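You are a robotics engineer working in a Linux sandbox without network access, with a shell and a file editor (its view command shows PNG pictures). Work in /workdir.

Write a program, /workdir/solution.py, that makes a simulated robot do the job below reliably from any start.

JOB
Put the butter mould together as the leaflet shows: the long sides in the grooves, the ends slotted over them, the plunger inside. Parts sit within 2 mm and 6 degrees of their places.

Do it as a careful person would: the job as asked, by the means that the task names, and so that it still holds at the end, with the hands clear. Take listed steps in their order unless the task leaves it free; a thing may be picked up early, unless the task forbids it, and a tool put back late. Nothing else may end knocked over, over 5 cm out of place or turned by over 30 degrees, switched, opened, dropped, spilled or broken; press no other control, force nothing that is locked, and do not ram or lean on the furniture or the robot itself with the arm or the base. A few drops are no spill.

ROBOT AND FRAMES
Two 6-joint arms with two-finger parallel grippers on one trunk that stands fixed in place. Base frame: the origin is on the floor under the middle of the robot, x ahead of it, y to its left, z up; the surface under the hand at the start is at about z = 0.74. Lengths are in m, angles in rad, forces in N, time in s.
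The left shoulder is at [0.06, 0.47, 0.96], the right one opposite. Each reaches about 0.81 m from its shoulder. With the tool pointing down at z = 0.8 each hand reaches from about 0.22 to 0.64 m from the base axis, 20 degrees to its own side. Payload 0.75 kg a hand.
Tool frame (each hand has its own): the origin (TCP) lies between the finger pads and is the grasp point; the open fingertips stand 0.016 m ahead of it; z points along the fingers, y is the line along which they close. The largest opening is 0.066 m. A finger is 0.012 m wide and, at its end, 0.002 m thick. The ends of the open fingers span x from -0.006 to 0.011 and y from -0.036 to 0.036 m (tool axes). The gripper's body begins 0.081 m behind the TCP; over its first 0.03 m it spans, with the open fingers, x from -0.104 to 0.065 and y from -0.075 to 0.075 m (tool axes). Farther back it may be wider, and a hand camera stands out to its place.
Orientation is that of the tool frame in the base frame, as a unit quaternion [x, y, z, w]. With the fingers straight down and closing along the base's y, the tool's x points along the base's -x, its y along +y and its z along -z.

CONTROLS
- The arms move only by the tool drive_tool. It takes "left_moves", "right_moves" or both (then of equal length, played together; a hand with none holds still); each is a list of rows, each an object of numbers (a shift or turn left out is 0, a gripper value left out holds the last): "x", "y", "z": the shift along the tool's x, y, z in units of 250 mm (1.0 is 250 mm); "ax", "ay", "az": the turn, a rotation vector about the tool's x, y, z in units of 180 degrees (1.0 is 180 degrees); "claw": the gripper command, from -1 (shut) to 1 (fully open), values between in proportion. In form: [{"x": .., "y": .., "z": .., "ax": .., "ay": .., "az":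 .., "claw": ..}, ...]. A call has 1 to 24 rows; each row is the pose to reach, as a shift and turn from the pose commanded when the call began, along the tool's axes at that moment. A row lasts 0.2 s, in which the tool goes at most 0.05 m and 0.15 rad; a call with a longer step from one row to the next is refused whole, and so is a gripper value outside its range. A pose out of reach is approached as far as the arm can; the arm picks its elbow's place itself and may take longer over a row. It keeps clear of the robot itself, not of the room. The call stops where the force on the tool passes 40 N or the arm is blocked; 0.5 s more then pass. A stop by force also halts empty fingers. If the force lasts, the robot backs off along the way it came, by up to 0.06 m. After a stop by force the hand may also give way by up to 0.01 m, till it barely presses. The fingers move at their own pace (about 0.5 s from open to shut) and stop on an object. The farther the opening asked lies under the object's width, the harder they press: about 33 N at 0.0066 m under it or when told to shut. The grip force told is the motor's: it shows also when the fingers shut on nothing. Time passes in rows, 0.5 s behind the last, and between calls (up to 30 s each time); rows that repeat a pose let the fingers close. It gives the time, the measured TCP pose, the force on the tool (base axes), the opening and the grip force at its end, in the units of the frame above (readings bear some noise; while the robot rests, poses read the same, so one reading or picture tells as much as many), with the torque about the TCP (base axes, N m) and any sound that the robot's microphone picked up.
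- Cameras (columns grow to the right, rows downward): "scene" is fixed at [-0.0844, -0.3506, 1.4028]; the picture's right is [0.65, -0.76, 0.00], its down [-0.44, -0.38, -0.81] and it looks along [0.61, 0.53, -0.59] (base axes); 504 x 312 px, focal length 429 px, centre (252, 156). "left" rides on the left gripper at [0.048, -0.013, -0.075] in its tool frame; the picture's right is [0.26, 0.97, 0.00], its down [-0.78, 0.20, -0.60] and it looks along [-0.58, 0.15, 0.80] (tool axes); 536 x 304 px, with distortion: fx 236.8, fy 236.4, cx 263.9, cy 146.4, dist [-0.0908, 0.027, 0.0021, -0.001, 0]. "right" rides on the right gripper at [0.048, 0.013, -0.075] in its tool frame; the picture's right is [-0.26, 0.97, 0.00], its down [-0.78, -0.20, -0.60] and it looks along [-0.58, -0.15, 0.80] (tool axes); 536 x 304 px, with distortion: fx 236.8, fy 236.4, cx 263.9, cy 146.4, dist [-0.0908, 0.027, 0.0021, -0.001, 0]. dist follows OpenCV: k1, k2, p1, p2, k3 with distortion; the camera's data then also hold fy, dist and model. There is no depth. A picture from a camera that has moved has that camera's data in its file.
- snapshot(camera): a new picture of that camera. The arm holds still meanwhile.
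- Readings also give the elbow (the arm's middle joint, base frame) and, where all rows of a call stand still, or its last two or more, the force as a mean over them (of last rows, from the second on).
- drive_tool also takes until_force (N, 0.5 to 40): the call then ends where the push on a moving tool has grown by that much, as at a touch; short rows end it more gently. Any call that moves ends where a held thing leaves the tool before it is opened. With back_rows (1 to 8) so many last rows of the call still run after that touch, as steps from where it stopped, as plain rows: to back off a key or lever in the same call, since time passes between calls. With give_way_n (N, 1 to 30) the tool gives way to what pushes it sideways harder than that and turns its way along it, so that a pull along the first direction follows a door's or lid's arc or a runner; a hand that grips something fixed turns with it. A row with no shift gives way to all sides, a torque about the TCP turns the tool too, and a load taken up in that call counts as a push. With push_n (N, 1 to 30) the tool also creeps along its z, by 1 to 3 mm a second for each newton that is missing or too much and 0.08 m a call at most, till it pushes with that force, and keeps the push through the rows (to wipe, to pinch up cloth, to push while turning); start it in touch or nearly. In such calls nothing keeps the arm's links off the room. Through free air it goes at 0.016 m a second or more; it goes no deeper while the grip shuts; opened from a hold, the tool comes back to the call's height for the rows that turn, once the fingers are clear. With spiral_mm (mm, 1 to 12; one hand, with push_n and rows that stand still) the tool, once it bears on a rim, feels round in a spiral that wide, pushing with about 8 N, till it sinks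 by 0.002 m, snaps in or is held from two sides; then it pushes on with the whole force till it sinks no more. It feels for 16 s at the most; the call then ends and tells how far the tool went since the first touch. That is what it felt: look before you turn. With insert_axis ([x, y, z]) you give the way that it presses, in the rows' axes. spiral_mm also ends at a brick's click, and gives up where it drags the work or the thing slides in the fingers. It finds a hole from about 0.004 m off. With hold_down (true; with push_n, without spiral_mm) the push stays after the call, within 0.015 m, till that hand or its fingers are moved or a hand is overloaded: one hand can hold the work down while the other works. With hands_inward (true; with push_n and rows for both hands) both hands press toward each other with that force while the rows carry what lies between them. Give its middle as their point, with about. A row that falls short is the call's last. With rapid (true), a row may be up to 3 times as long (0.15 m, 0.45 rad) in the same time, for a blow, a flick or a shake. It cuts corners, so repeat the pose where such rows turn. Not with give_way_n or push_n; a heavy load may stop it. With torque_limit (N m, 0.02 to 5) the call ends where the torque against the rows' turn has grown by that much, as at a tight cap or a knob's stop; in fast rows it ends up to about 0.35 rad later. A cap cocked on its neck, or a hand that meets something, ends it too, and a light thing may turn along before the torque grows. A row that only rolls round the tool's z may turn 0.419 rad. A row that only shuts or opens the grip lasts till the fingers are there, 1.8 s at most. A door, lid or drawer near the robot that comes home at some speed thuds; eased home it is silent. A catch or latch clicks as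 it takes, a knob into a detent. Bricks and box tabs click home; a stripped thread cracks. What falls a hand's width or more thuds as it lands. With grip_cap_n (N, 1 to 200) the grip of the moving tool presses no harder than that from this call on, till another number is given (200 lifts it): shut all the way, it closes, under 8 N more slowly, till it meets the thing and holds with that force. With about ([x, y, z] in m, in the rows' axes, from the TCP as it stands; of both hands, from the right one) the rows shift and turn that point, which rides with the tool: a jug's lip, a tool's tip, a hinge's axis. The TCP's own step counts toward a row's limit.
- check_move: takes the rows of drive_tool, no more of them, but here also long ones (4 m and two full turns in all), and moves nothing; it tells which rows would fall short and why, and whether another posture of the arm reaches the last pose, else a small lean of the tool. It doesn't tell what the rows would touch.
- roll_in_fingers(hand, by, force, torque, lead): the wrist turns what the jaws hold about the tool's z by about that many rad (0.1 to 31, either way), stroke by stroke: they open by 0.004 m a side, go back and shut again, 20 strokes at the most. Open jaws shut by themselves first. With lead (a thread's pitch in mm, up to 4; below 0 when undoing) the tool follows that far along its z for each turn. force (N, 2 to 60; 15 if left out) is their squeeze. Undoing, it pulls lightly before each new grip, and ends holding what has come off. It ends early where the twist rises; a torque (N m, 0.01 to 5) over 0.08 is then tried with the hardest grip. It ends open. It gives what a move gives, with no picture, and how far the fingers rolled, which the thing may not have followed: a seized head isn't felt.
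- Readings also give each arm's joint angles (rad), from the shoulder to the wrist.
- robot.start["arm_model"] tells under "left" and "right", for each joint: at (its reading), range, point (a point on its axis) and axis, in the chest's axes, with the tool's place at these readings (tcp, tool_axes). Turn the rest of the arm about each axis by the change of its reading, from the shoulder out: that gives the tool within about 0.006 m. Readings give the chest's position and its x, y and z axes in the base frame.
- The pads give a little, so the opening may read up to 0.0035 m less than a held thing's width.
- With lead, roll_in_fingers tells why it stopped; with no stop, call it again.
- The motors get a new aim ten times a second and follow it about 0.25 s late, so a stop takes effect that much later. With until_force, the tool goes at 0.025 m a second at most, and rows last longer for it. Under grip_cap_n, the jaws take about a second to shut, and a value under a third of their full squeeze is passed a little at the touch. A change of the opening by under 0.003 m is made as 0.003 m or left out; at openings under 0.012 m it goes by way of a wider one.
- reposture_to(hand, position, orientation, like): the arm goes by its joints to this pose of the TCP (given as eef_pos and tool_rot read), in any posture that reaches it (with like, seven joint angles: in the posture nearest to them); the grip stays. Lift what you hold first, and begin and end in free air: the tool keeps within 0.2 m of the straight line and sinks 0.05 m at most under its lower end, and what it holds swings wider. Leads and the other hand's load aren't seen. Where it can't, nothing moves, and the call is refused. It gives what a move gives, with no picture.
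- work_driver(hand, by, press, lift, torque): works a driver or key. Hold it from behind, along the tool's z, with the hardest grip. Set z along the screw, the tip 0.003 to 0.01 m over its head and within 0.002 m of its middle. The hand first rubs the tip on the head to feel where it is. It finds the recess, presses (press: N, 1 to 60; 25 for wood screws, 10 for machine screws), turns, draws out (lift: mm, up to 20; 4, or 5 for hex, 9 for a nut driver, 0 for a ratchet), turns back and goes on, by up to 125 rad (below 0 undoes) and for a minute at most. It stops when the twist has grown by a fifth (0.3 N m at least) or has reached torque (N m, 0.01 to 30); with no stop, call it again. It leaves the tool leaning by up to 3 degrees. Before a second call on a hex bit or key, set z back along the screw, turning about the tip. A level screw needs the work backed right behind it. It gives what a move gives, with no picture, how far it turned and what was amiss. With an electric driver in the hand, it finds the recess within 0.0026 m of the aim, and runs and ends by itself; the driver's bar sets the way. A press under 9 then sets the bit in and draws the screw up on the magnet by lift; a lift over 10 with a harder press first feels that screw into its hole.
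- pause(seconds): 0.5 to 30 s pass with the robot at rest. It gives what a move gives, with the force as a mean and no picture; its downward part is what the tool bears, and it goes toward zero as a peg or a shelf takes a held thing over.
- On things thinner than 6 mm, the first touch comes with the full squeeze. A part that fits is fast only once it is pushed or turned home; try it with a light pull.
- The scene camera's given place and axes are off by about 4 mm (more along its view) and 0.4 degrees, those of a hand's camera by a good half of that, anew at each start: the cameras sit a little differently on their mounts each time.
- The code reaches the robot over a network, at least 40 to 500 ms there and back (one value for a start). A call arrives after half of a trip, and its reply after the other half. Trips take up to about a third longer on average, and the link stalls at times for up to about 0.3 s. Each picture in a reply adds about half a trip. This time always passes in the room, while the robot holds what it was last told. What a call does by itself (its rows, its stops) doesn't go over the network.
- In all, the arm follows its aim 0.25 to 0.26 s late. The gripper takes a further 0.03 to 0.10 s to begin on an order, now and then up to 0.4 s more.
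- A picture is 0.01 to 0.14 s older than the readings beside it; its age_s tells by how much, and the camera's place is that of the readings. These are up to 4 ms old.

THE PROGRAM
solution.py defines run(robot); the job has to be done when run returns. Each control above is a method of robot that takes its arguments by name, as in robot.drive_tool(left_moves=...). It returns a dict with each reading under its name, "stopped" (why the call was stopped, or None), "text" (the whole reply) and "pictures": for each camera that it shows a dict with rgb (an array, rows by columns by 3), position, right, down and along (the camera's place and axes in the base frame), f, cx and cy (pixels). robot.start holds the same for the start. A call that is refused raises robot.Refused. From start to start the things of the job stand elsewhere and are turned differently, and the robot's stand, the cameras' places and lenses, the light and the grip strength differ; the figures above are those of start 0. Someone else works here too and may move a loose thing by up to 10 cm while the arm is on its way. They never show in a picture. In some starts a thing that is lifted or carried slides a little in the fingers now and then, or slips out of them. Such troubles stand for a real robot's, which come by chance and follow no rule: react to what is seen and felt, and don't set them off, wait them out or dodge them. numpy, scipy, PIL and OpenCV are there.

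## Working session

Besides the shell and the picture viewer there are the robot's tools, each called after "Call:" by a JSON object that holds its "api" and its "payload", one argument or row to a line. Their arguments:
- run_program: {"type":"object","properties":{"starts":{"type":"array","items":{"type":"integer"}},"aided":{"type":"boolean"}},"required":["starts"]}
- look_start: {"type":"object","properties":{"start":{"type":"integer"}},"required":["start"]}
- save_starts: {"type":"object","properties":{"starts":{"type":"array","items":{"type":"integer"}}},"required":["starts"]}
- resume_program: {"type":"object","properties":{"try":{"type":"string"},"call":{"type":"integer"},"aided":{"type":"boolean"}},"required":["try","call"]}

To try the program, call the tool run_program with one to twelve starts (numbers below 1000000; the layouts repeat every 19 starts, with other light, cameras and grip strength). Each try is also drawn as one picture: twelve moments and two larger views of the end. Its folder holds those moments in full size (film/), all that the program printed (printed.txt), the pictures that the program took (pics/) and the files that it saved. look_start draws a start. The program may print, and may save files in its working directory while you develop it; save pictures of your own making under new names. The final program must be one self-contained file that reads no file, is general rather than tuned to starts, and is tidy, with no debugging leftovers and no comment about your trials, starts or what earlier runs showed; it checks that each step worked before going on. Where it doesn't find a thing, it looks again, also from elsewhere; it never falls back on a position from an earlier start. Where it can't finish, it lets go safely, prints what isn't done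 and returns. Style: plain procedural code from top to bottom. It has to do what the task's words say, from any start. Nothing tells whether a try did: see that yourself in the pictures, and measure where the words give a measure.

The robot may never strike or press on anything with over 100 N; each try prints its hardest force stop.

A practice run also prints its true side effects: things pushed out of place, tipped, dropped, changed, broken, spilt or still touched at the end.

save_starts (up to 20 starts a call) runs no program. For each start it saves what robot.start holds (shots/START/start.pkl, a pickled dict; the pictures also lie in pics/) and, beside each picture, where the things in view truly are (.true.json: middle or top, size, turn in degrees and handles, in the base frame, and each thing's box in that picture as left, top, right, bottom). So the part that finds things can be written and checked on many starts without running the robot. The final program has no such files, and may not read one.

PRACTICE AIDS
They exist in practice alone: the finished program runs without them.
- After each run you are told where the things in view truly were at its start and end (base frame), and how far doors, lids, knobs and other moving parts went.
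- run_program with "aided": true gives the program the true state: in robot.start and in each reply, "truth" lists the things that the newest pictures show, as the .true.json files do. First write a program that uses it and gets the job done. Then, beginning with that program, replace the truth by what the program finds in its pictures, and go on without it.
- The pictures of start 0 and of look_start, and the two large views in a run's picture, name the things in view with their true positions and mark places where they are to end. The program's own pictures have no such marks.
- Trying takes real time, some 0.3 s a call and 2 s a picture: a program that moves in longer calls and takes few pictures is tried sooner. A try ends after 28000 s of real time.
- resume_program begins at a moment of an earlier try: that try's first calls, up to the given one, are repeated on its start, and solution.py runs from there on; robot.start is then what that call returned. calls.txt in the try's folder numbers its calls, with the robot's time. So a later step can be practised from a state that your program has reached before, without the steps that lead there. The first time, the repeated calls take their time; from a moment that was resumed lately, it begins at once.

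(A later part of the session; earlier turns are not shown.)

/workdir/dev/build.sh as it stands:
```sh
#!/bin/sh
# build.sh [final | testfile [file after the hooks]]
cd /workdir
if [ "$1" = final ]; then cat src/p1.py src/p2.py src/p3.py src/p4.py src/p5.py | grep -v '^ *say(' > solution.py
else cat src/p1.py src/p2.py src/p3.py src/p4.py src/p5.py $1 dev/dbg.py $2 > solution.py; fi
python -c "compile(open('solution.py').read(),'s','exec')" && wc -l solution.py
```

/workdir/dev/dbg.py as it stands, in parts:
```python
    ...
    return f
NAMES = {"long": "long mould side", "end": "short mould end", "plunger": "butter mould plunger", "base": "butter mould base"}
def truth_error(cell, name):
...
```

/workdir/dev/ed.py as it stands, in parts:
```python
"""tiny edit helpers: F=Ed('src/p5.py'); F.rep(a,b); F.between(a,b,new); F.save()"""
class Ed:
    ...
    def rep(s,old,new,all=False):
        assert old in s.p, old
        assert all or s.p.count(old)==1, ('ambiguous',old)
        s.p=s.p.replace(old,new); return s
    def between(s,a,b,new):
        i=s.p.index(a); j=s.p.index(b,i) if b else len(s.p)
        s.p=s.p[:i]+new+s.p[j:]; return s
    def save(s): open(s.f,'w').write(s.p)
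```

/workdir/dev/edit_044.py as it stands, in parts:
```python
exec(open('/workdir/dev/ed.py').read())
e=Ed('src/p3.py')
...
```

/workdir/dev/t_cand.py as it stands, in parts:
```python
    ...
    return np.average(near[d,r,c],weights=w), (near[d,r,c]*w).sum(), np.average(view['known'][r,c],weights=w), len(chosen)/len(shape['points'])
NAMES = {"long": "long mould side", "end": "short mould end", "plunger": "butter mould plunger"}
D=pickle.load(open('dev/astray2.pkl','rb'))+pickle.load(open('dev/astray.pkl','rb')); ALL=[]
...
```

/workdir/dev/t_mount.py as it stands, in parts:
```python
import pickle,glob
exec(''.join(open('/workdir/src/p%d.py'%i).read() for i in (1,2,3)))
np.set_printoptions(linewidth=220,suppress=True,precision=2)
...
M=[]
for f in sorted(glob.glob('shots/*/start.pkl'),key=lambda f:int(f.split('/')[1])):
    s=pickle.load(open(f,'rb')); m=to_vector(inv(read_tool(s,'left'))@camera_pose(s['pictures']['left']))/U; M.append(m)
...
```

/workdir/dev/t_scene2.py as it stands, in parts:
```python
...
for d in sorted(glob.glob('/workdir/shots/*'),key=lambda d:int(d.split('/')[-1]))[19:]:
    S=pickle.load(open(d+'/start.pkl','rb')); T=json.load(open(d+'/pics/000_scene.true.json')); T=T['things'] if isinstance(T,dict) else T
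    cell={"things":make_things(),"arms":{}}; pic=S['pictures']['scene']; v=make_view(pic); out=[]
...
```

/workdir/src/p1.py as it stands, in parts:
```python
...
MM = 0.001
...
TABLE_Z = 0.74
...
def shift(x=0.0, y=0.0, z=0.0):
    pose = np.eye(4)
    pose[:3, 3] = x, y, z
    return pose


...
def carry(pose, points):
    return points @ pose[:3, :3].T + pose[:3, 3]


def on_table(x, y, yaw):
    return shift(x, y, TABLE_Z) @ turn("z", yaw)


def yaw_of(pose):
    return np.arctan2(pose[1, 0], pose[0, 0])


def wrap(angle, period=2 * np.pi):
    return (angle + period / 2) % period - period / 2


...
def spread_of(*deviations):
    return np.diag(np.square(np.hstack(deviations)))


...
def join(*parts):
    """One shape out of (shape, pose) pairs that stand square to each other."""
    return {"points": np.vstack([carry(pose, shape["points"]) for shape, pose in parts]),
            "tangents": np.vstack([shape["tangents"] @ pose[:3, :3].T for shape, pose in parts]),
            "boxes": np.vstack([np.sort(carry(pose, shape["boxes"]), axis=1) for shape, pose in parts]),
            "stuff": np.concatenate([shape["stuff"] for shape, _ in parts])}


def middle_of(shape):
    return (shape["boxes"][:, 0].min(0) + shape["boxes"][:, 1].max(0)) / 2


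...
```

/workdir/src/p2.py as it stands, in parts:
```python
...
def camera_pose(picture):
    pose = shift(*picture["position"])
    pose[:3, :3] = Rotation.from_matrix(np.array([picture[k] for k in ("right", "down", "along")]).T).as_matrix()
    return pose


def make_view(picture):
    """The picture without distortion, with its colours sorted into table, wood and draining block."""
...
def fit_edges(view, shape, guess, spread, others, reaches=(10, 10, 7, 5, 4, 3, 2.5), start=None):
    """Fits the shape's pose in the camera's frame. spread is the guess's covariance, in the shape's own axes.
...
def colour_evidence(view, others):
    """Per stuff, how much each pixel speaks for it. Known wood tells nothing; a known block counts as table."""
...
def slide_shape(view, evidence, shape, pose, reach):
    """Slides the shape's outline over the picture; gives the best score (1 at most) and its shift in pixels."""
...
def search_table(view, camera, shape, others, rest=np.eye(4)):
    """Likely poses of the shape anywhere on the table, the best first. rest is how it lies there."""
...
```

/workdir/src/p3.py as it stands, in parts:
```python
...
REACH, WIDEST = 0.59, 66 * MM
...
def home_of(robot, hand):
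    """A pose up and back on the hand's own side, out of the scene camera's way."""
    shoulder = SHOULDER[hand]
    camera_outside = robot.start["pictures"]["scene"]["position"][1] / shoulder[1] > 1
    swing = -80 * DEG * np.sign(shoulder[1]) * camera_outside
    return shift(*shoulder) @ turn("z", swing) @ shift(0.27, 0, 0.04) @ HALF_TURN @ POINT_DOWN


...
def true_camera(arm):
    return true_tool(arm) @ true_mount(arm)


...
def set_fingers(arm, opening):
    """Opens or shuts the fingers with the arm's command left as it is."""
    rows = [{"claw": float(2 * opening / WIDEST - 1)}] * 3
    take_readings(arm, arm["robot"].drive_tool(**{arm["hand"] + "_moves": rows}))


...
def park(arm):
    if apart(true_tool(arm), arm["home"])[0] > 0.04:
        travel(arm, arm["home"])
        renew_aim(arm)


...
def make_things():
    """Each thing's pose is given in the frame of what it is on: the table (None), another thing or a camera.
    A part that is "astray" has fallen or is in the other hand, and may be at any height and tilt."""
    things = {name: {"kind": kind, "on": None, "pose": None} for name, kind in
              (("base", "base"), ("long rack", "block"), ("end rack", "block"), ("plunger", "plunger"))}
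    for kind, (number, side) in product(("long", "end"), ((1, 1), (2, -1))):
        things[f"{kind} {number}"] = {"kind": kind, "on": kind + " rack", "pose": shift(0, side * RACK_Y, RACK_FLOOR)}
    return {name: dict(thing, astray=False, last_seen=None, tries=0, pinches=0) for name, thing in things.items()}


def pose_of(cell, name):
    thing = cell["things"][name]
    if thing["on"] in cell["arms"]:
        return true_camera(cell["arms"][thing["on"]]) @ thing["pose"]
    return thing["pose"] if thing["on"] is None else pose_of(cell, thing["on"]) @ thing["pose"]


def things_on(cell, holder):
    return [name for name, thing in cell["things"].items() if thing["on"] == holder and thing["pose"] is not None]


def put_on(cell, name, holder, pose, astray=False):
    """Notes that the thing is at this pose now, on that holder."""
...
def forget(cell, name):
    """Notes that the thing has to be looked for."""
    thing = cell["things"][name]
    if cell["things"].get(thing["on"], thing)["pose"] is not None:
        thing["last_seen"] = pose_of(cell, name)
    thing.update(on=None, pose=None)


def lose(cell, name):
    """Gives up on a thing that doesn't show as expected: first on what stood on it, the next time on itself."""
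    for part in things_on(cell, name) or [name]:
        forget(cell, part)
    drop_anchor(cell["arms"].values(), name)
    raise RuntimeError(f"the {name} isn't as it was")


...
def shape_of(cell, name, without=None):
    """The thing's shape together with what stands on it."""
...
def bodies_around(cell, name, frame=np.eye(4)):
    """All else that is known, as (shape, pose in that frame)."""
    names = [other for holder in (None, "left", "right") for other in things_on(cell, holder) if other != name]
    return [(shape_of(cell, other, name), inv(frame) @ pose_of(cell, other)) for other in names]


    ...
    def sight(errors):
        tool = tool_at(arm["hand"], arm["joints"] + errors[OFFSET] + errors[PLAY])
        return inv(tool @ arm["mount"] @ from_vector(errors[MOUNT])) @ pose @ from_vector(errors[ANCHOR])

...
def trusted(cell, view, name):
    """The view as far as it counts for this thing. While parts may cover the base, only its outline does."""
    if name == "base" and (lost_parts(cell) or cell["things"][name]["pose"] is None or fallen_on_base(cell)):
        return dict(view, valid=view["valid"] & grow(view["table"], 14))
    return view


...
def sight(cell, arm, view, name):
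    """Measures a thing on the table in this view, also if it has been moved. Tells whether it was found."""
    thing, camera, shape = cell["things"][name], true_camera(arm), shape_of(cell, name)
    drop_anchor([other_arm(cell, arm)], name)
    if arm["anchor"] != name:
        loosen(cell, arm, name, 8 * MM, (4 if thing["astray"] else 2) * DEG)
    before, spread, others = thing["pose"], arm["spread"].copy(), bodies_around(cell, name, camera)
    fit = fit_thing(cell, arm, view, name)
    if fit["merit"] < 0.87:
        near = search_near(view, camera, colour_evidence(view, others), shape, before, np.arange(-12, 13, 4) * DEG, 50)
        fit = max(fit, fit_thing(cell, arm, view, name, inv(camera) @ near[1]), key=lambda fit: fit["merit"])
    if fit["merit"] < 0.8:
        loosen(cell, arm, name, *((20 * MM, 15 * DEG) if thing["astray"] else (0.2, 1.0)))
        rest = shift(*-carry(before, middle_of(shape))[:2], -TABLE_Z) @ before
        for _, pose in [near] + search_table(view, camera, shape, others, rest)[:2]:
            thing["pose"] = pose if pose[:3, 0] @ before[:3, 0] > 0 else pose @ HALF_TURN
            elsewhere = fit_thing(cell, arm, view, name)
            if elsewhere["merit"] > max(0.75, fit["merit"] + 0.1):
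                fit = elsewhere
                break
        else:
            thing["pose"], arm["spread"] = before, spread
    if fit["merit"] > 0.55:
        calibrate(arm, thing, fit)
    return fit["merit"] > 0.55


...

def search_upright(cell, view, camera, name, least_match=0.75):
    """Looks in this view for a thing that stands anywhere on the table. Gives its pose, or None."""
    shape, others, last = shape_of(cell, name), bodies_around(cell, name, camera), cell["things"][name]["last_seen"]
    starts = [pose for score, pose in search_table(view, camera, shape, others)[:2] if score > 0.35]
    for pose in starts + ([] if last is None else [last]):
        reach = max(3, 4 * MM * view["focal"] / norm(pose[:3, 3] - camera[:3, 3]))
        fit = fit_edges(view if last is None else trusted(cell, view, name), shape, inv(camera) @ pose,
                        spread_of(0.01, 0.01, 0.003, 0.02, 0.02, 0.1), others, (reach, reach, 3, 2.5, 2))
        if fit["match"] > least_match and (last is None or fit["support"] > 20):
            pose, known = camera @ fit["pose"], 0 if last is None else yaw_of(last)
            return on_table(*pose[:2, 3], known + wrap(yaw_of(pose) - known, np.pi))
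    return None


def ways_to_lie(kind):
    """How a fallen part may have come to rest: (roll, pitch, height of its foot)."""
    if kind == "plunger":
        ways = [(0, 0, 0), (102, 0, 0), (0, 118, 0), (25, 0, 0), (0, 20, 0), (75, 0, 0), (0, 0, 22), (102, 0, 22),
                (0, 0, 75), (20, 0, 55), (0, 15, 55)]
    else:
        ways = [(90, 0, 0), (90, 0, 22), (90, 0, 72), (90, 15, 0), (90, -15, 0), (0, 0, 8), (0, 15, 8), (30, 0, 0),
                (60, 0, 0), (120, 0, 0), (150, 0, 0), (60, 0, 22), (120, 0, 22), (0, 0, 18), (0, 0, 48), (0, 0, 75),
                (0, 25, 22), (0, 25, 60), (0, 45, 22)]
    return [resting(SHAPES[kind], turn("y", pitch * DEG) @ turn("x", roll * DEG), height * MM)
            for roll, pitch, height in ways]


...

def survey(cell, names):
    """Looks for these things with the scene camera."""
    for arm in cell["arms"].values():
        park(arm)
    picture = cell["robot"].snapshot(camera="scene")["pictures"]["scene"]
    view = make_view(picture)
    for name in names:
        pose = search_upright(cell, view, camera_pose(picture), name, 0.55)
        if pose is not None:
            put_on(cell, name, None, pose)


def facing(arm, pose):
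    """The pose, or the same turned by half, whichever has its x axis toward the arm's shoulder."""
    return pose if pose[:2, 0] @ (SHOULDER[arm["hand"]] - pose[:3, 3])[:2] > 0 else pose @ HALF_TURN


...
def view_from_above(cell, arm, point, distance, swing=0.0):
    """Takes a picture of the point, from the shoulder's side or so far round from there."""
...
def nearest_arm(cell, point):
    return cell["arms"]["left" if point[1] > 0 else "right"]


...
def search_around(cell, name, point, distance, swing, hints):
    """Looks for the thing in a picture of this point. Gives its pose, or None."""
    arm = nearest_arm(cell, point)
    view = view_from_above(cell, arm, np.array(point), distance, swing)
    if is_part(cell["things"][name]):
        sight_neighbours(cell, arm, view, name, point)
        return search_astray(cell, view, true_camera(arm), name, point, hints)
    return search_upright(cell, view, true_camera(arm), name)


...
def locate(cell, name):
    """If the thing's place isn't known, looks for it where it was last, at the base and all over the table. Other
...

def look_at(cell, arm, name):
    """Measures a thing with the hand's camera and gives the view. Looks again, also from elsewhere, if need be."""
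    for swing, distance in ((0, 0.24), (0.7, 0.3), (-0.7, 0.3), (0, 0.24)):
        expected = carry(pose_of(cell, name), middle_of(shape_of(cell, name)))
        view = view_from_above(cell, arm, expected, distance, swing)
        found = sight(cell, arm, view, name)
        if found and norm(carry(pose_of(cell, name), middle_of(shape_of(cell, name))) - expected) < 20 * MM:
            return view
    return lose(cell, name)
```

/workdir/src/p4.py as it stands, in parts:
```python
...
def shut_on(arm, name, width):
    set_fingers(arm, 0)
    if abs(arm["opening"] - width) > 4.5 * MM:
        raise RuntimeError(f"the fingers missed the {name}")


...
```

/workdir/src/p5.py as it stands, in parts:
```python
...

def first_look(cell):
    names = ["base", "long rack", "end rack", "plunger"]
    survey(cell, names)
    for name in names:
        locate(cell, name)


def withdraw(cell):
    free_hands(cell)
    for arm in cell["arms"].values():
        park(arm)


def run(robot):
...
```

View /workdir/runs/053_start558/film.png

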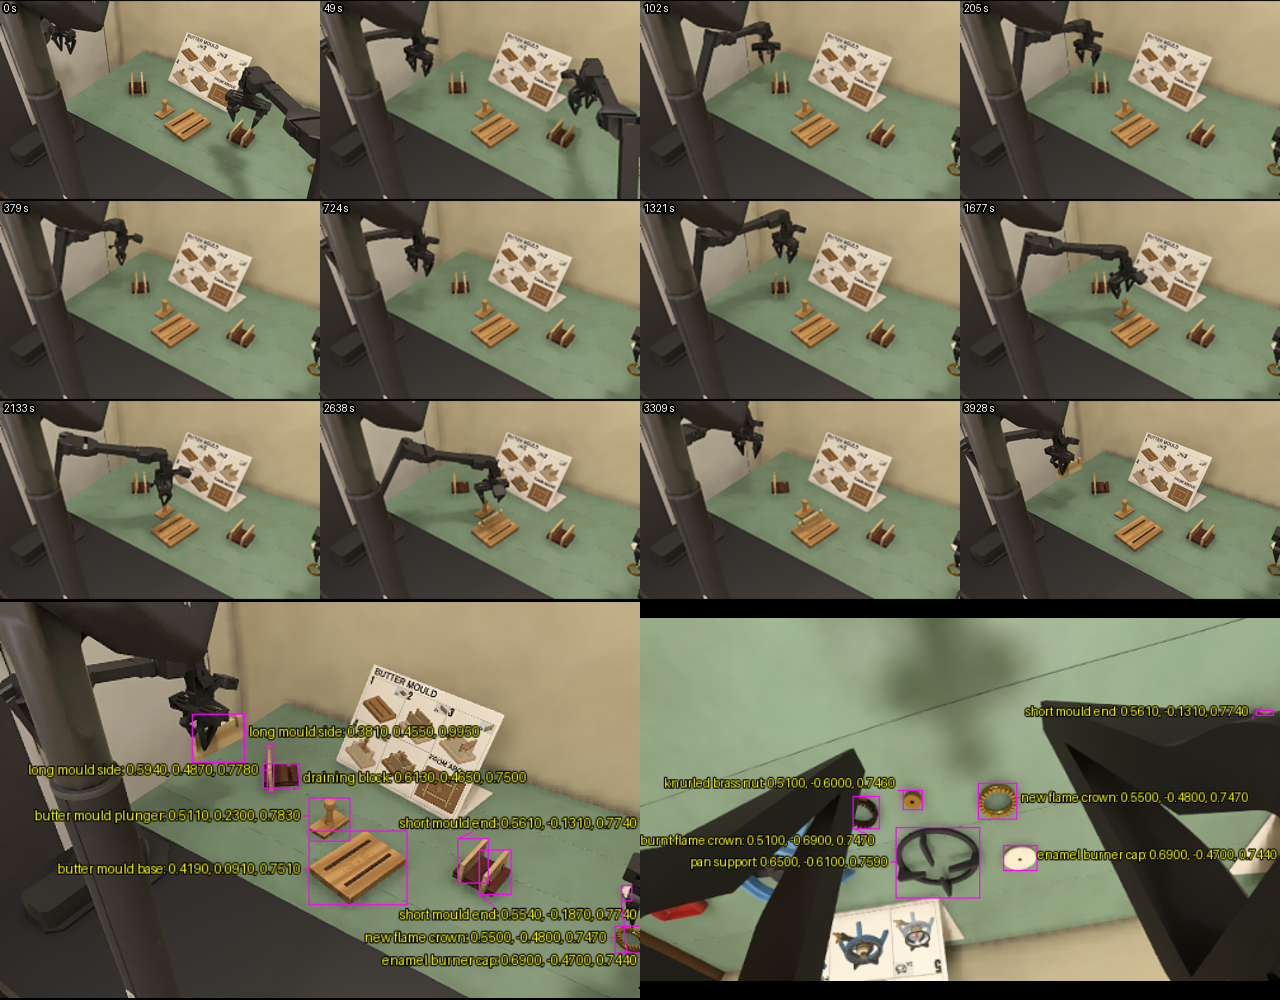

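```bash
cd /workdir; ls dev/*surv* 2>/dev/null; cat > dev/t_surv2.py <<'E'
import pickle,glob,json,sys
exec(''.join(open('/workdir/src/p%d.py'%i).read() for i in (1,2,3)))
np.set_printoptions(linewidth=220,suppress=True,precision=2)
def truth_of(T):
    if isinstance(T,dict): T=T.get('things',[])
    g=lambda n:[np.array(t['centre'] if 'centre' in t else t['middle'])[:2] for t in T if t['name']==n]
    m=lambda l: np.mean(l,0) if l else None
    return {'base':m(g('butter mould base')),'plunger':m(g('butter mould plunger')),'long rack':m(g('long mould side')),'end rack':m(g('short mould end'))}
items=[]
for f in sorted(glob.glob('shots/*/start.pkl'),key=lambda f:int(f.split('/')[1])):
    s=pickle.load(open(f,'rb')); items.append((f.split('/')[1],s['pictures']['scene'],truth_of(json.load(open(f.replace('start.pkl','pics/000_scene.true.json'))))))
for f in sorted(glob.glob('runs/053_*/log.pkl')):
    for e in pickle.load(open(f,'rb'))[:4]:
        if 'dist' not in e['picture']: items.append((f.split('/')[1],e['picture'],truth_of(e['truth'])))
OUT=[]
for tag,pic,T in items:
    view=make_view(pic); camera=camera_pose(pic); cell={'things':make_things(),'arms':{}}; C=[]
    for name in T:
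        shape=shape_of(cell,name)
        for score,pose in search_table(view,camera,shape,[]):
            reach=max(3,4*MM*view['focal']/norm(pose[:3,3]-camera[:3,3]))
            fit=fit_edges(view,shape,inv(camera)@pose,spread_of(0.01,0.01,0.003,0.02,0.02,0.1),[],(reach,reach,3,2.5,2))
            p=camera@fit['pose']; C.append(dict(name=name,score=score,match=fit['match'],even=fit['even'],support=fit['support'],pose=p,after=slide_shape(view,colour_evidence(view,[]),shape,fit['pose'],1)[0],d=9 if T[name] is None else norm(p[:2,3]-T[name])))
    OUT.append((tag,T,C))
pickle.dump(OUT,open('dev/surv.pkl','wb')); print(len(OUT))
E
time python dev/t_surv2.py; tail -25 runs/053_start558/dbg.txt | cut -c1-160
```

```text
94
c697 p243 SEARCH long 1 hint e0.92 s79 [413.5 118.0 783.4 | 27.47 150.31 90.95] true-est [14.  3. 16.] tilt 0  22s
c699 p244 sight left base ok fits 1 m0.99 s119 z0.9 moved [-1.0 1.7 -0.0 | 0.00 0.00 -0.00]
c699 p244 sight left plunger ok fits 1 m0.91 s33 z0.5 moved [0.4 0.9 0.0 | 0.00 0.00 0.32]
c699 p244 SEARCH long 1  e0.90 s40 [442.6 104.4 768.6 | 19.55 123.39 120.77] true-est [-17.  13.  17.] tilt 0  20s
c701 p245 sight left base ok fits 1 m0.98 s191 z0.9 moved [1.2 -0.5 0.0 | -0.01 0.00 -0.07]
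c701 p245 sight left plunger ok fits 1 m0.87 s44 z0.4 moved [0.7 1.4 0.0 | -0.00 0.00 -0.61]
c701 p245 SEARCH long 1 hint e0.92 s105 [421.7 166.2 776.5 | -10.00 -128.58 109.35] true-est [18. 10. 13.] tilt 0  16s
c703 p246 sight left base ok fits 1 m0.96 s185 z0.3 moved [-0.5 -1.1 -0.0 | 0.00 -0.00 0.03]
c703 p246 sight left plunger ok fits 1 m0.98 s37 z0.4 moved [-0.8 -2.1 -0.0 | 0.00 0.00 0.17]
c703 p246 SEARCH long 1 hint e0.93 s49 [409.8 113.9 770.7 | 8.14 131.16 108.40] true-est [17.  4. 20.] tilt 0  22s
c703 p246 NOTE found long 1 [409.8 113.9 770.7 | 8.14 131.16 108.40]
c703 p246 NOTE take off ['long 1']
c703 p246 CHECKPOINT fetch long 1
c703 p246 CHECKPOINT take long 1
c705 p247 sight left long 1 ok fits 2 m0.86 s58 z1.7 moved [3.9 10.9 -1.3 | -2.11 -1.41 2.32]
c705 p247 sight left base ok fits 1 m0.96 s175 z0.6 moved [0.7 0.8 0.0 | -0.00 0.01 -0.17]
c705 p247 GRIP long 1 left [17.0 18.0 30.0 | 90.00 0.00 0.00] at [405.4 115.5 781.4 | 11.88 128.96 111.12]
c707 p248 sight left long 1 ok fits 1 m0.89 s50 z0.6 moved [4.5 0.7 -0.6 | -0.10 -0.01 -0.52]
c709 p249 sight left long 1 ok fits 2 m0.86 s63 z1.3 moved [0.6 1.9 1.1 | -3.80 0.11 -0.33]
c711 p250 sight left long 1 ok fits 1 m0.88 s78 z1.9 moved [-0.2 -1.6 -0.6 | -4.31 0.16 -1.02]
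c713 p251 sight left long 1 ok fits 1 m0.88 s73 z1.7 moved [0.1 -0.1 -1.0 | -0.16 -0.11 -0.11]
c715 p252 sight left long 1 ok fits 1 m0.90 s80 z0.8 moved [-0.0 -0.1 -0.1 | -0.08 0.01 -0.03]
c718 p252 TROUBLE the fingers missed the long 1
c720 p252 left offsets [ 2.28 -0.26  1.15  0.11  0.21  1.82] mount [ 1.46  0.51  1.17  0.12 -0.29 -0.13]
c720 p252 right offsets [ 1.98  0.64  0.41 -1.5  -0.72  3.5 ] mount [ 1.51  1.78  0.14  0.04 -0.02  0.03]
real	6m58.168s
user	6m46.852s
sys	0m0.807s
```

```bash
cd /workdir && cat > dev/t_surv3.py <<'E'
import pickle,numpy as np
from numpy.linalg import norm
from itertools import product
O=pickle.load(open('dev/surv.pkl','rb'))
def greedy(C,f,least):
    got={}
    for c in sorted(C,key=f,reverse=True):
        if c['name'] not in got and c['score']>.35 and c['match']>least and all(norm(c['pose'][:2,3]-g['pose'][:2,3])>.08 for g in got.values()): got[c['name']]=c
    return got
for label,f in (('match',lambda c:c['match']),('score',lambda c:c['score']),('m+s',lambda c:c['match']+c['score']),('m+a',lambda c:c['match']+c['after']),('e+a',lambda c:c['even']+c['after']),('m+a+sup',lambda c:c['match']+c['after']+c['support']/300),('m+sup',lambda c:c['match']+c['support']/150),('m+s+sup',lambda c:c['match']+c['score']+c['support']/150)):
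    bad=[];miss=0
    for tag,T,C in O:
        g=greedy(C,f,.55)
        for n in T:
            if n in g and .04<g[n]['d']: bad.append(tag+':'+n+('(hidden)' if g[n]['d']==9 else ''))
            if n not in g and T[n] is not None: miss+=1
    print(label,'missed',miss,'wrong',bad)
for tag,T,C in O:
    if tag in('053_start558','053_start547'):
        print(tag); [print('  ',c['name'],'score %.2f after %.2f m%.2f e%.2f s%.0f d%.0f'%(c['score'],c['after'],c['match'],c['even'],c['support'],c['d']*1000),c['pose'][:2,3].round(2)) for c in C if c['score']>.3]
E
python dev/t_surv3.py
```

```text
match missed 40 wrong ['1:plunger', '301:plunger', '515:end rack', '544:plunger']
score missed 41 wrong ['301:plunger', '505:plunger', '515:end rack', '551:plunger']
m+s missed 41 wrong ['301:plunger', '505:plunger', '515:end rack', '551:plunger']
m+a missed 41 wrong ['301:plunger', '505:plunger', '515:end rack', '551:plunger']
e+a missed 40 wrong ['301:plunger', '505:plunger', '515:end rack']
m+a+sup missed 40 wrong ['301:plunger', '513:end rack', '515:end rack', '551:plunger']
m+sup missed 39 wrong ['301:plunger', '506:plunger', '513:end rack', '515:end rack']
m+s+sup missed 39 wrong ['301:plunger', '513:end rack', '515:end rack']
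053_start547
   base score 0.49 after 0.47 m0.70 e0.68 s30 d536 [0.74 0.51]
   base score 0.49 after 0.48 m0.69 e0.67 s30 d535 [0.74 0.5 ]
   base score 0.48 after 0.50 m0.54 e0.54 s18 d536 [0.73 0.51]
   base score 0.48 after 0.47 m0.70 e0.67 s30 d535 [0.74 0.5 ]
   plunger score 0.70 after 0.67 m0.76 e0.74 s8 d31 [0.6  0.32]
   plunger score 0.69 after 0.68 m0.75 e0.73 s7 d31 [0.6  0.32]
   plunger score 0.67 after 0.67 m0.75 e0.73 s8 d31 [0.6  0.32]
   plunger score 0.45 after 0.43 m0.28 e0.27 s5 d581 [ 0.69 -0.27]
   long rack score 0.80 after 0.78 m0.97 e0.97 s23 d35 [0.71 0.49]
   long rack score 0.79 after 0.78 m0.97 e0.97 s23 d35 [0.71 0.49]
   long rack score 0.79 after 0.79 m0.96 e0.96 s23 d35 [0.71 0.49]
   long rack score 0.79 after 0.78 m0.97 e0.97 s23 d33 [0.71 0.48]
   end rack score 0.78 after 0.77 m0.92 e0.92 s24 d19 [ 0.66 -0.27]
   end rack score 0.78 after 0.77 m0.92 e0.92 s24 d19 [ 0.66 -0.27]
   end rack score 0.77 after 0.77 m0.92 e0.92 s24 d20 [ 0.66 -0.27]
   end rack score 0.69 after 0.66 m0.53 e0.51 s13 d764 [0.73 0.48]
053_start558
   base score 0.86 after 0.85 m1.00 e0.99 s101 d23 [0.51 0.1 ]
   base score 0.85 after 0.85 m1.00 e0.99 s101 d23 [0.51 0.1 ]
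   base score 0.84 after 0.85 m1.00 e0.99 s101 d23 [0.51 0.1 ]
   base score 0.47 after 0.48 m0.40 e0.40 s40 d53 [0.49 0.14]
   plunger score 0.88 after 0.86 m0.87 e0.87 s13 d27 [0.53 0.25]
   plunger score 0.87 after 0.88 m0.86 e0.86 s13 d27 [0.53 0.25]
   plunger score 0.68 after 0.67 m0.35 e0.35 s6 d147 [0.44 0.1 ]
   plunger score 0.68 after 0.68 m0.35 e0.35 s6 d147 [0.44 0.1 ]
   long rack score 0.63 after 0.63 m0.24 e0.23 s12 d410 [0.47 0.09]
   long rack score 0.62 after 0.62 m0.22 e0.21 s12 d413 [0.48 0.08]
   long rack score 0.62 after 0.62 m0.20 e0.19 s11 d411 [0.48 0.08]
   long rack score 0.62 after 0.62 m0.28 e0.28 s12 d391 [0.48 0.1 ]
   end rack score 0.77 after 0.76 m0.97 e0.96 s62 d21 [ 0.57 -0.14]
   end rack score 0.58 after 0.57 m0.33 e0.36 s13 d272 [0.46 0.09]
   end rack score 0.58 after 0.57 m0.34 e0.36 s14 d272 [0.46 0.09]
   end rack score 0.57 after 0.57 m0.32 e0.36 s12 d236 [0.52 0.07]
```

```bash
cd /workdir && python dev/t_fin2.py 053 2>&1 | cut -c1-200; grep -E "SEARCH|GRIP|FAILED|TROUBLE|NOTE|sight .* long 1" runs/053_start129/dbg.txt | cut -c1-165 | sed -n 1,60p; tail -1 dev/t_cand.out; pgrep -f t_cand
```

```text
long world bias [ 0.13 -0.1   0.1 ] sd [0.25 0.42 0.18]
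end world bias [ 0.14 -0.08  0.23] sd [0.28 0.47 0.22]
plunger world bias [ 0.5  -0.09  0.37] sd [0.45 0.71 0.18]
53_start100 l 0.6/0.5/0.6 | l 0.7/0.5/0.5 | e 0.4/0.3/1.1 | e 0.7/0.6/0.7 | p 0.5/0.9/1.4
53_start106 l 0.5/0.7/0.8 | l 1.0/1.2/0.6 | e 0.7/0.9/0.8 | e 1.1/1.2/0.6 | p 0.6/1.1/1.5
53_start113 l 1.1/1.1/0.1 | l 0.4/0.5/0.1 | e 1.3/1.3/1.1 | e 1.1/1.2/0.4 | p 0.7/1.1/0.0
53_start114 l 1.0/0.9/0.9 | l 0.6/0.6/1.0 | e 0.5/0.5/0.9 | e 0.6/0.6/1.1 | p 1.1/0.6/1.0
53_start115 l 0.6/0.5/1.0 | l 0.7/0.6/1.1 | e 1.1/1.0/1.4 | e 0.6/0.4/0.9 | p 0.4/0.5/1.0
53_start125 l 0.5/0.7/0.6 | l 0.3/0.4/0.4 | e 0.4/0.5/0.7 | e 0.6/0.7/0.4 | p 1.2/0.7/1.0
53_start129 l 0.7/0.6/0.5 | l 0.6/0.6/1.1 | e 0.3/0.5/0.6 | e 0.5/0.4/0.8 | p 1.3/0.8/0.0
53_start207 l 0.6/0.8/1.1 | l 0.8/0.9/0.8 | e 0.8/0.9/1.3 | e 1.1/1.2/0.7 | p 0.6/1.1/1.0
53_start304 l 0.7/0.6/1.5 | l 0.5/0.5/1.0 | e 0.2/0.2/0.6 | e 0.8/0.7/0.9 | p 0.5/0.8/1.0
53_start540 l 0.2/0.4/0.5 | l 1.0/1.1/0.5 | e 0.2/0.2/1.0 | e 1.3/1.3/0.0 | p 1.1/1.0/1.0
53_start547 l 0.6/0.5/1.1 | l 0.0/0.2/0.4 | e 0.4/0.5/0.8 | e 0.6/0.6/0.6 | p 0.5/0.6/0.0
53_start558 l 0.9/0.9/0.6
c9 p3 GRIP long 2 left [-20.0 0.0 42.0 | 0.00 171.00 0.00] at [679.0 437.9 748.0 | 0.01 0.00 -38.73]
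c40 p14 GRIP long 1 left [-20.0 0.0 42.0 | 0.00 159.00 0.00] at [715.7 479.0 748.0 | 0.02 -0.01 -38.68]
c48 p17 TROUBLE the left arm was stopped: stopped in row 6 (left hand): the held thing left the tool; the commanded pose is now the measured one
c65 p21 SEARCH long 1  e0.98 s144 [648.0 527.9 761.2 | 21.72 109.57 102.37] true-est [-12.   3.  -3.] tilt 91  28s
c67 p22 SEARCH long 1 hint e0.96 s148 [648.9 527.9 759.8 | 21.82 109.49 102.59] true-est [-13.   3.  -1.] tilt 91  16s
c67 p22 NOTE found long 1 [648.9 527.9 759.8 | 21.82 109.49 102.59]
c75 p25 sight left long 1 ok fits 1 m0.95 s142 z0.4 moved [1.0 1.8 -0.8 | 0.65 -0.19 -1.01]
c75 p25 GRIP long 1 left [17.0 18.0 30.0 | 90.00 0.00 0.00] at [647.4 527.9 761.4 | 21.17 109.84 101.27]
c77 p26 sight left long 1 ok fits 1 m0.98 s146 z0.3 moved [0.9 0.4 0.8 | -0.64 0.38 0.74]
c79 p27 sight left long 1 ok fits 1 m0.94 s177 z0.8 moved [0.1 -0.5 -0.0 | -0.12 -0.00 -0.26]
c81 p28 sight left long 1 ok fits 1 m0.96 s175 z0.8 moved [-0.1 -0.0 0.0 | 0.02 0.02 -0.00]
c83 p29 sight left long 1 ok fits 1 m0.96 s178 z0.8 moved [0.0 0.0 -0.0 | 0.00 0.02 0.00]
c85 p30 sight left long 1 ok fits 1 m0.94 s176 z0.7 moved [0.1 0.0 -0.0 | 0.03 -0.01 -0.01]
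c100 p33 sight right long 1 ok fits 3 m0.84 s113 z2.0 moved [-24.8 -0.8 33.5 | -2.62 19.18 0.24]
c102 p34 sight right long 1 ok fits 5 m0.61 s71 z0.3 moved [6.5 0.9 1.7 | 0.66 -0.93 0.17]
c104 p35 sight right long 1 FAILED fits 5 m0.54 s46 z1.7 moved [-0.0 0.0 -0.0 | 0.00 0.00 0.00]
c106 p36 sight right long 1 FAILED fits 5 m0.49 s48 z1.5 moved [-0.0 0.0 -0.0 | 0.00 0.00 0.00]
c107 p36 TROUBLE the fingers missed the long 1
c135 p41 sight left long 1 ok fits 1 m0.99 s138 z0.6 moved [-4.0 -1.6 -0.6 | 0.02 -0.19 1.06]
c135 p41 GRIP long 1 left [17.0 18.0 30.0 | 90.00 0.00 0.00] at [370.5 294.8 745.5 | 25.42 113.48 113.78]
c137 p42 sight left long 1 ok fits 1 m0.98 s145 z0.6 moved [0.1 0.1 0.0 | -0.04 -0.00 -0.05]
c139 p43 sight left long 1 ok fits 5 m0.84 s27 z0.8 moved [-208.7 -7.6 127.4 | -170.79 -9.67 34.47]
c139 p43 TROUBLE the long 1 has moved
c156 p47 sight left long 1 FAILED fits 5 m0.46 s36 z2.8 moved [0.0 0.0 0.0 | -0.00 -0.00 0.00]
c158 p48 sight left long 1 FAILED fits 5 m0.64 s71 z1.2 moved [0.0 0.0 0.0 | -0.00 -0.00 0.00]
c160 p49 sight left long 1 FAILED fits 5 m0.59 s24 z2.6 moved [0.0 0.0 0.0 | -0.00 -0.00 0.00]
c162 p50 sight left long 1 ok fits 4 m0.57 s50 z0.9 moved [-3.7 11.2 -3.0 | -0.34 -6.62 -7.14]
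c162 p50 sight left long rack FAILED fits 5 m1.00 s11 z0.5 moved [-0.0 -0.0 0.0 | -0.00 0.00 0.00]
c162 p50 GRIP long 1 left [46.3 -17.7 30.0 | -89.64 -9.42 9.42] at [615.7 324.8 725.5 | 20.47 -118.01 124.12]
c164 p51 sight left long 1 ok fits 5 m0.80 s21 z0.3 moved [0.4 8.1 -1.1 | 0.48 -0.82 -2.62]
c166 p52 sight left long 1 ok fits 5 m1.00 s30 z0.4 moved [-16.6 -1.3 1.7 | -0.27 0.60 3.94]
c168 p53 sight left long 1 ok fits 1 m1.00 s53 z1.2 moved [1.8 -1.1 -0.5 | -0.11 0.08 -0.95]
c170 p54 sight left long 1 ok fits 1 m0.95 s22 z1.0 moved [1.0 -0.7 -0.0 | 0.02 0.09 -0.14]
c172 p55 sight left long 1 ok fits 3 m0.94 s44 z0.5 moved [24.8 4.4 -14.2 | 0.73 -7.92 4.96]
c172 p55 TROUBLE the long 1 has moved
c189 p59 sight left long rack FAILED fits 5 m0.89 s15 z0.2 moved [-0.0 -0.0 0.0 | -0.00 0.00 0.00]
c189 p59 SEARCH long 1  False False ['[305. 288. 745.] yaw -25.0 tilt 90', '[393.  86. 785.] yaw -113.0 tilt 0'] 13s
c191 p60 SEARCH long 1  False False ['[305. 288. 745.] yaw -25.0 tilt 90', '[393.  86. 785.] yaw -113.0 tilt 0'] 11s
c193 p61 SEARCH long 1  e0.93 s122 [351.6 300.2 809.2 | -9.94 100.43 -53.97] true-est [-72.   3. -61.] tilt 90  23s
c195 p62 SEARCH long 1 hint e0.95 s91 [303.1 257.7 747.0 | 25.65 114.88 112.49] true-est [-11.   3.  -1.] tilt 90  20s
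c197 p63 SEARCH long 1 hint e0.91 s115 [303.1 258.6 746.4 | 25.82 113.82 113.30] true-est [-11.   2.  -1.] tilt 90  20s
c197 p63 NOTE found long 1 [303.1 258.6 746.4 | 25.82 113.82 113.30]
c204 p66 sight left long 1 ok fits 1 m0.94 s136 z0.1 moved [-0.0 -0.0 0.4 | -0.01 0.16 -0.18]
c204 p66 GRIP long 1 left [17.0 18.0 30.0 | 90.00 0.00 0.00] at [303.3 259.0 746.3 | 25.47 113.88 113.30]
c206 p67 sight left long 1 ok fits 1 m0.98 s145 z0.4 moved [0.3 -0.2 0.0 | -0.24 -0.01 -0.03]
c208 p68 sight left long 1 ok fits 1 m0.92 s165 z1.0 moved [-0.2 -0.0 0.3 | -0.15 0.01 -0.19]
c210 p69 sight left long 1 ok fits 1 m0.93 s174 z0.7 moved [0.0 0.0 -0.0 | 0.04 0.00 -0.02]
c225 p72 sight right long 1 ok fits 1 m0.94 s105 z1.6 moved [-0.3 -1.2 3.6 | 0.67 -2.65 5.14]
c227 p73 sight right long 1 ok fits 1 m0.89 s122 z0.8 moved [-0.5 -0.7 0.3 | -0.12 0.26 -0.22]
c229 p74 sight right long 1 ok fits 1 m0.91 s167 z1.5 moved [-0.4 -0.2 0.2 | -0.10 0.12 -0.16]
c250 p77 sight left long 1 ok fits 1 m0.98 s171 z0.6 moved [2.1 -0.5 -0.0 | -0.00 -0.00 0.54]
c250 p77 GRIP long 1 left [20.0 0.0 42.0 | 180.00 0.00 0.00] at [299.4 102.7 740.0 | -0.00 -0.00 68.16]
c252 p78 sight left long 1 ok fits 1 m0.96 s158 z1.2 moved [0.1 -1.2 -0.0 | 0.01 0.00 -0.09]
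c254 p79 sight left long 1 ok fits 1 m0.97 s194 z1.1 moved [0.7 0.1 0.0 | 0.00 0.00 -0.05]
c284 p88 GRIP end 2 right [0.0 0.0 34.6 | 0.00 177.00 0.00] at [627.9 -315.0 748.0 | 0.01 -0.00 -26.94]
c303 p93 GRIP end 2 left [0.0 0.0 34.6 | 180.00 0.00 0.00] at [303.9 77.3 740.0 | -0.00 0.00 67.19]
c354 p108 GRIP end 1 right [0.0 0.0 34.6 | 0.00 162.00 0.00] at [652.1 -267.1 748.0 | 0.01 -0.00 -27.49]
c373 p113 GRIP end 1 left [0.0 0.0 34.6 | 180.00 0.00 0.00] at [303.8 125.8 740.0 | -0.00 0.00 69.22]
c421 p127 GRIP plunger left [0.0 0.0 71.0 | 127.28 127.28 0.00] at [593.8 293.1 740.0 | -0.00 -0.00 7.73]
c466 p141 NOTE true up plunger [-0.62 -1.15  0.  ]
044_start203 5 plunger 2.2 18
```

```bash
cd /workdir && cat > dev/t_cand2.py <<'E'
import pickle,numpy as np
A=pickle.load(open('dev/cand_b.pkl','rb')); print(len(A))
base=lambda c:c['even']+c['match']+c['colours']/4+min(c['support'],60)/100
def ev(f,ok=lambda c:True):
    r={}
    for a in A:
        C=[c for c in a['cand'] if ok(c)]
        if not C: k='MISS' if a['vis'] else 'none'
        else:
            c=max(C,key=f); k='ok' if c['d']<.018 else ('WRONG' if a['vis'] else 'phantom')
        g='301' if a['run']=='049_start301' else 'rest'
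        r.setdefault(g,{}); r[g][k]=r[g].get(k,0)+1
    return {g:dict(sorted(v.items())) for g,v in r.items()}
print('avail',sum(any(c['d']<.018 for c in a['cand']) for a in A))
print('base',ev(base))
for w in (.3,.6,1,2):
    print('novel',w,ev(lambda c:base(c)+w*c['novel'][0]))
    print('known',w,ev(lambda c:base(c)-w*c['novel'][2]))
for t in (.1,.2,.3,.4,.5): print('thr novel',t,ev(lambda c:base(c)+c['novel'][0],lambda c:c['novel'][0]>t))
for t in (.3,.4,.5,.6): print('thr known',t,ev(lambda c:base(c)+c['novel'][0]-c['novel'][2],lambda c:c['novel'][2]<t))
G=[max([c for c in a['cand'] if c['d']<.018],key=base) for a in A if any(c['d']<.018 for c in a['cand'])]
B=[max([c for c in a['cand'] if c['d']>=.018],key=base) for a in A if any(c['d']>=.018 for c in a['cand'])]
for n,f in (('even',lambda c:c['even']),('novel',lambda c:c['novel'][0]),('known',lambda c:c['novel'][2]),('col',lambda c:c['colours']),('bur',lambda c:c['bur']),('sup',lambda c:c['support'])):
    print(n,np.percentile([f(c) for c in G],[2,10,50,90]).round(2),np.percentile([f(c) for c in B],[10,50,90,98]).round(2))
E
python dev/t_cand2.py
```

```text
212
avail 123
base {'301': {'MISS': 8, 'WRONG': 48, 'none': 13, 'ok': 16, 'phantom': 9}, 'rest': {'MISS': 1, 'WRONG': 7, 'none': 8, 'ok': 96, 'phantom': 6}}
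novel 0.3 {'301': {'MISS': 8, 'WRONG': 46, 'none': 13, 'ok': 18, 'phantom': 9}, 'rest': {'MISS': 1, 'WRONG': 7, 'none': 8, 'ok': 96, 'phantom': 6}}
known 0.3 {'301': {'MISS': 8, 'WRONG': 46, 'none': 13, 'ok': 18, 'phantom': 9}, 'rest': {'MISS': 1, 'WRONG': 7, 'none': 8, 'ok': 96, 'phantom': 6}}
novel 0.6 {'301': {'MISS': 8, 'WRONG': 46, 'none': 13, 'ok': 18, 'phantom': 9}, 'rest': {'MISS': 1, 'WRONG': 7, 'none': 8, 'ok': 96, 'phantom': 6}}
known 0.6 {'301': {'MISS': 8, 'WRONG': 46, 'none': 13, 'ok': 18, 'phantom': 9}, 'rest': {'MISS': 1, 'WRONG': 7, 'none': 8, 'ok': 96, 'phantom': 6}}
novel 1 {'301': {'MISS': 8, 'WRONG': 47, 'none': 13, 'ok': 17, 'phantom': 9}, 'rest': {'MISS': 1, 'WRONG': 7, 'none': 8, 'ok': 96, 'phantom': 6}}
known 1 {'301': {'MISS': 8, 'WRONG': 47, 'none': 13, 'ok': 17, 'phantom': 9}, 'rest': {'MISS': 1, 'WRONG': 7, 'none': 8, 'ok': 96, 'phantom': 6}}
novel 2 {'301': {'MISS': 8, 'WRONG': 45, 'none': 13, 'ok': 19, 'phantom': 9}, 'rest': {'MISS': 1, 'WRONG': 6, 'none': 8, 'ok': 97, 'phantom': 6}}
known 2 {'301': {'MISS': 8, 'WRONG': 49, 'none': 13, 'ok': 15, 'phantom': 9}, 'rest': {'MISS': 1, 'WRONG': 11, 'none': 8, 'ok': 91, 'phantom': 7}}
thr novel 0.1 {'301': {'MISS': 8, 'WRONG': 47, 'none': 13, 'ok': 17, 'phantom': 9}, 'rest': {'MISS': 1, 'WRONG': 7, 'none': 8, 'ok': 96, 'phantom': 6}}
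thr novel 0.2 {'301': {'MISS': 8, 'WRONG': 47, 'none': 13, 'ok': 17, 'phantom': 9}, 'rest': {'MISS': 1, 'WRONG': 7, 'none': 8, 'ok': 96, 'phantom': 6}}
thr novel 0.3 {'301': {'MISS': 8, 'WRONG': 47, 'none': 13, 'ok': 17, 'phantom': 9}, 'rest': {'MISS': 1, 'WRONG': 7, 'none': 8, 'ok': 96, 'phantom': 6}}
thr novel 0.4 {'301': {'MISS': 8, 'WRONG': 47, 'none': 13, 'ok': 17, 'phantom': 9}, 'rest': {'MISS': 1, 'WRONG': 7, 'none': 8, 'ok': 96, 'phantom': 6}}
thr novel 0.5 {'301': {'MISS': 8, 'WRONG': 47, 'none': 13, 'ok': 17, 'phantom': 9}, 'rest': {'MISS': 1, 'WRONG': 7, 'none': 9, 'ok': 96, 'phantom': 5}}
thr known 0.3 {'301': {'MISS': 15, 'WRONG': 44, 'none': 15, 'ok': 13, 'phantom': 7}, 'rest': {'MISS': 9, 'WRONG': 16, 'none': 9, 'ok': 79, 'phantom': 5}}
thr known 0.4 {'301': {'MISS': 12, 'WRONG': 46, 'none': 15, 'ok': 14, 'phantom': 7}, 'rest': {'MISS': 5, 'WRONG': 9, 'none': 9, 'ok': 90, 'phantom': 5}}
thr known 0.5 {'301': {'MISS': 9, 'WRONG': 46, 'none': 14, 'ok': 17, 'phantom': 8}, 'rest': {'MISS': 4, 'WRONG': 6, 'none': 9, 'ok': 94, 'phantom': 5}}
thr known 0.6 {'301': {'MISS': 9, 'WRONG': 46, 'none': 13, 'ok': 17, 'phantom': 9}, 'rest': {'MISS': 3, 'WRONG': 7, 'none': 9, 'ok': 94, 'phantom': 5}}
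even [0.78 0.88 0.96 0.99] [0.77 0.87 0.97 0.99]
novel [0.69 0.82 0.92 0.99] [0.5  0.85 0.98 0.99]
known [0.   0.   0.2  0.46] [0.   0.14 0.69 0.85]
col [0.01 0.03 0.3  0.92] [0.   0.17 0.56 0.7 ]
bur [0.   0.   0.   0.15] [0.   0.   0.3  0.37]
sup [ 26.5   39.31  69.   100.11] [ 27.45  54.98  86.3  108.84]
```

```bash
cd /workdir && python - <<'E'
exec(open('/workdir/dev/ed.py').read())
e=Ed('src/p3.py')
e.between('def search_upright(cell','def ways_to_lie','''def search_upright(cell, view, camera, name):
    """Looks in this view for a thing that stands anywhere on the table. Gives the best (match, pose)."""
    shape, others, last = shape_of(cell, name), bodies_around(cell, name, camera), cell["things"][name]["last_seen"]
    starts, found = [pose for score, pose in search_table(view, camera, shape, others) if score > 0.35], [(0, None)]
    if last is not None:
        view, starts = trusted(cell, view, name), starts + [last]
    for pose in starts:
        reach = max(3, 4 * MM * view["focal"] / norm(pose[:3, 3] - camera[:3, 3]))
        fit = fit_edges(view, shape, inv(camera) @ pose, spread_of(0.01, 0.01, 0.003, 0.02, 0.02, 0.1), others,
                        (reach, reach, 3, 2.5, 2))
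        if last is None or fit["support"] > 20:
            pose, known = camera @ fit["pose"], 0 if last is None else yaw_of(last)
            found.append((fit["match"], on_table(*pose[:2, 3], known + wrap(yaw_of(pose) - known, np.pi))))
    return max(found, key=lambda item: item[0])


''')
e.between('def survey(cell','def facing(','''def survey(cell, names):
    """Looks for these things with the scene camera. Since they look alike from afar, the clearest is noted first."""
    for arm in cell["arms"].values():
        park(arm)
    picture = cell["robot"].snapshot(camera="scene")["pictures"]["scene"]
    view, camera = make_view(picture), camera_pose(picture)
    for _ in names:
        found = {name: search_upright(cell, view, camera, name) for name in names if name not in things_on(cell, None)}
        name = max(found, key=lambda name: found[name][0])
        if found[name][0] < 0.55:
            return
        put_on(cell, name, None, found[name][1])


''')
e.rep('''    return search_upright(cell, view, true_camera(arm), name)
''','''    match, pose = search_upright(cell, view, true_camera(arm), name)
    return pose if match > 0.75 else None
''')
e.rep('''        for _, pose in [near] + search_table(view, camera, shape, others, rest)[:2]:
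''','''        for _, pose in [near] + ([] if thing["astray"] else search_table(view, camera, shape, others)[:2]):
''')
e.rep('''        rest = shift(*-carry(before, middle_of(shape))[:2], -TABLE_Z) @ before
''','')
e.between('def look_at(cell',None,'''def look_for(cell, arm, name):
    """Measures a thing with the hand's camera and gives the view, or None. Looks again, also from elsewhere."""
    for swing, distance in ((0, 0.24), (0.7, 0.3), (-0.7, 0.3), (0, 0.24)):
        expected = carry(pose_of(cell, name), middle_of(shape_of(cell, name)))
        view = view_from_above(cell, arm, expected, distance, swing)
        found = sight(cell, arm, view, name)
        if found and norm(carry(pose_of(cell, name), middle_of(shape_of(cell, name))) - expected) < 20 * MM:
            return view
    return None


def look_at(cell, arm, name):
    return look_for(cell, arm, name) or lose(cell, name)
''')
e.save()

e=Ed('src/p4.py')
e.rep('''    set_fingers(arm, 0)
    if abs(arm["opening"] - width) > 4.5 * MM:
        raise''','''    opening = arm["opening"]
    set_fingers(arm, 0)
    if abs(arm["opening"] - width) > 4.5 * MM:
        set_fingers(arm, min(opening, WIDEST))
        raise''')
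e.save()

e=Ed('src/p5.py')
e.between('def first_look(cell','def withdraw','''def first_look(cell):
    """Finds the things from afar, and makes sure of each from close by."""
    names = ["end rack", "long rack", "plunger", "base"]
    survey(cell, names)
    for name in names:
        pose = cell["things"][name]["pose"]
        if pose is not None and look_for(cell, nearest_arm(cell, pose[:3, 3]), name) is None:
            forget(cell, name)
    for name in reversed(names):
        locate(cell, name)


''')
e.save()
E
sed -n '/^def sight(/,/^def measure_part/p' src/p3.py; grep -n "rest=np.eye\|search_table(" src/*.py | cut -c1-150
```

```text
def sight(cell, arm, view, name):
    """Measures a thing on the table in this view, also if it has been moved. Tells whether it was found."""
    thing, camera, shape = cell["things"][name], true_camera(arm), shape_of(cell, name)
    drop_anchor([other_arm(cell, arm)], name)
    if arm["anchor"] != name:
        loosen(cell, arm, name, 8 * MM, (4 if thing["astray"] else 2) * DEG)
    before, spread, others = thing["pose"], arm["spread"].copy(), bodies_around(cell, name, camera)
    fit = fit_thing(cell, arm, view, name)
    if fit["merit"] < 0.87:
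        near = search_near(view, camera, colour_evidence(view, others), shape, before, np.arange(-12, 13, 4) * DEG, 50)
        fit = max(fit, fit_thing(cell, arm, view, name, inv(camera) @ near[1]), key=lambda fit: fit["merit"])
    if fit["merit"] < 0.8:
        loosen(cell, arm, name, *((20 * MM, 15 * DEG) if thing["astray"] else (0.2, 1.0)))
        for _, pose in [near] + ([] if thing["astray"] else search_table(view, camera, shape, others)[:2]):
            thing["pose"] = pose if pose[:3, 0] @ before[:3, 0] > 0 else pose @ HALF_TURN
            elsewhere = fit_thing(cell, arm, view, name)
            if elsewhere["merit"] > max(0.75, fit["merit"] + 0.1):
                fit = elsewhere
                break
        else:
            thing["pose"], arm["spread"] = before, spread
    if fit["merit"] > 0.55:
        calibrate(arm, thing, fit)
    return fit["merit"] > 0.55


def measure_part(cell, arm, view, name, spread, slides, pivot=np.eye(4)):
src/p2.py:284:def search_table(view, camera, shape, others, rest=np.eye(4)):
src/p3.py:393:        for _, pose in [near] + ([] if thing["astray"] else search_table(view, camera, shape, others)[:2]):
src/p3.py:426:    starts, found = [pose for score, pose in search_table(view, camera, shape, others) if score > 0.35], [(0, None)]
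src/p3.py:457:    by_colour = [item for rest in rests for item in search_table(view, camera, shape, others, rest)[:2]]
```

```bash
cd /workdir && python - <<'E'
exec(open('/workdir/dev/ed.py').read())
e=Ed('src/p3.py')
e.between('''    for _ in names:
        found = {name: search_upright''','def facing(','''    missing = [name for name in names if cell["things"][name]["pose"] is None]
    while missing:
        found = {name: search_upright(cell, view, camera, name) for name in missing}
        name = max(missing, key=lambda name: found[name][0])
        if found[name][0] < 0.55:
            return
        put_on(cell, name, None, found[name][1])
        missing.remove(name)


''')
e.save()
E
cat > dev/t_surv4.py <<'E'
import time
exec(open('dev/t_surv2.py').read().split('OUT=[]')[0])
class R:
    def snapshot(s,camera): return {'pictures':{'scene':s.p}}
sel=sys.argv[1].split(',') if len(sys.argv)>1 else None
for tag,pic,T in items:
    if sel and not any(tag.endswith(s) for s in sel): continue
    r=R(); r.p=pic; cell={'robot':r,'things':make_things(),'arms':{}}; t=time.process_time()
    survey(cell,["end rack", "long rack", "plunger", "base"])
    print(tag,' '.join('%s:%s'%(n[:4],'-' if cell['things'][n]['pose'] is None else '?' if T[n] is None else '%.0f'%(1000*norm(cell['things'][n]['pose'][:2,3]-T[n]))) for n in T),'%.0fs'%(time.process_time()-t),flush=True)
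E
python dev/t_surv4.py t558,t547,t540,301,515,513,505,551
```

```text
301 base:- plun:227 long:- end :3 4s
505 base:6 plun:6 long:6 end :7 6s
513 base:3 plun:4 long:4 end :4 8s
515 base:5 plun:509 long:- end :723 8s
551 base:5 plun:8 long:5 end :6 7s
053_start540 base:15 plun:24 long:26 end :12 8s
053_start547 base:- plun:31 long:33 end :20 5s
053_start558 base:23 plun:27 long:29 end :21 6s
```

```bash
cd /workdir; rm -f runs/049_*/log.pkl; dev/build.sh "" dev/drops2.py
```

```text
2155 solution.py
```

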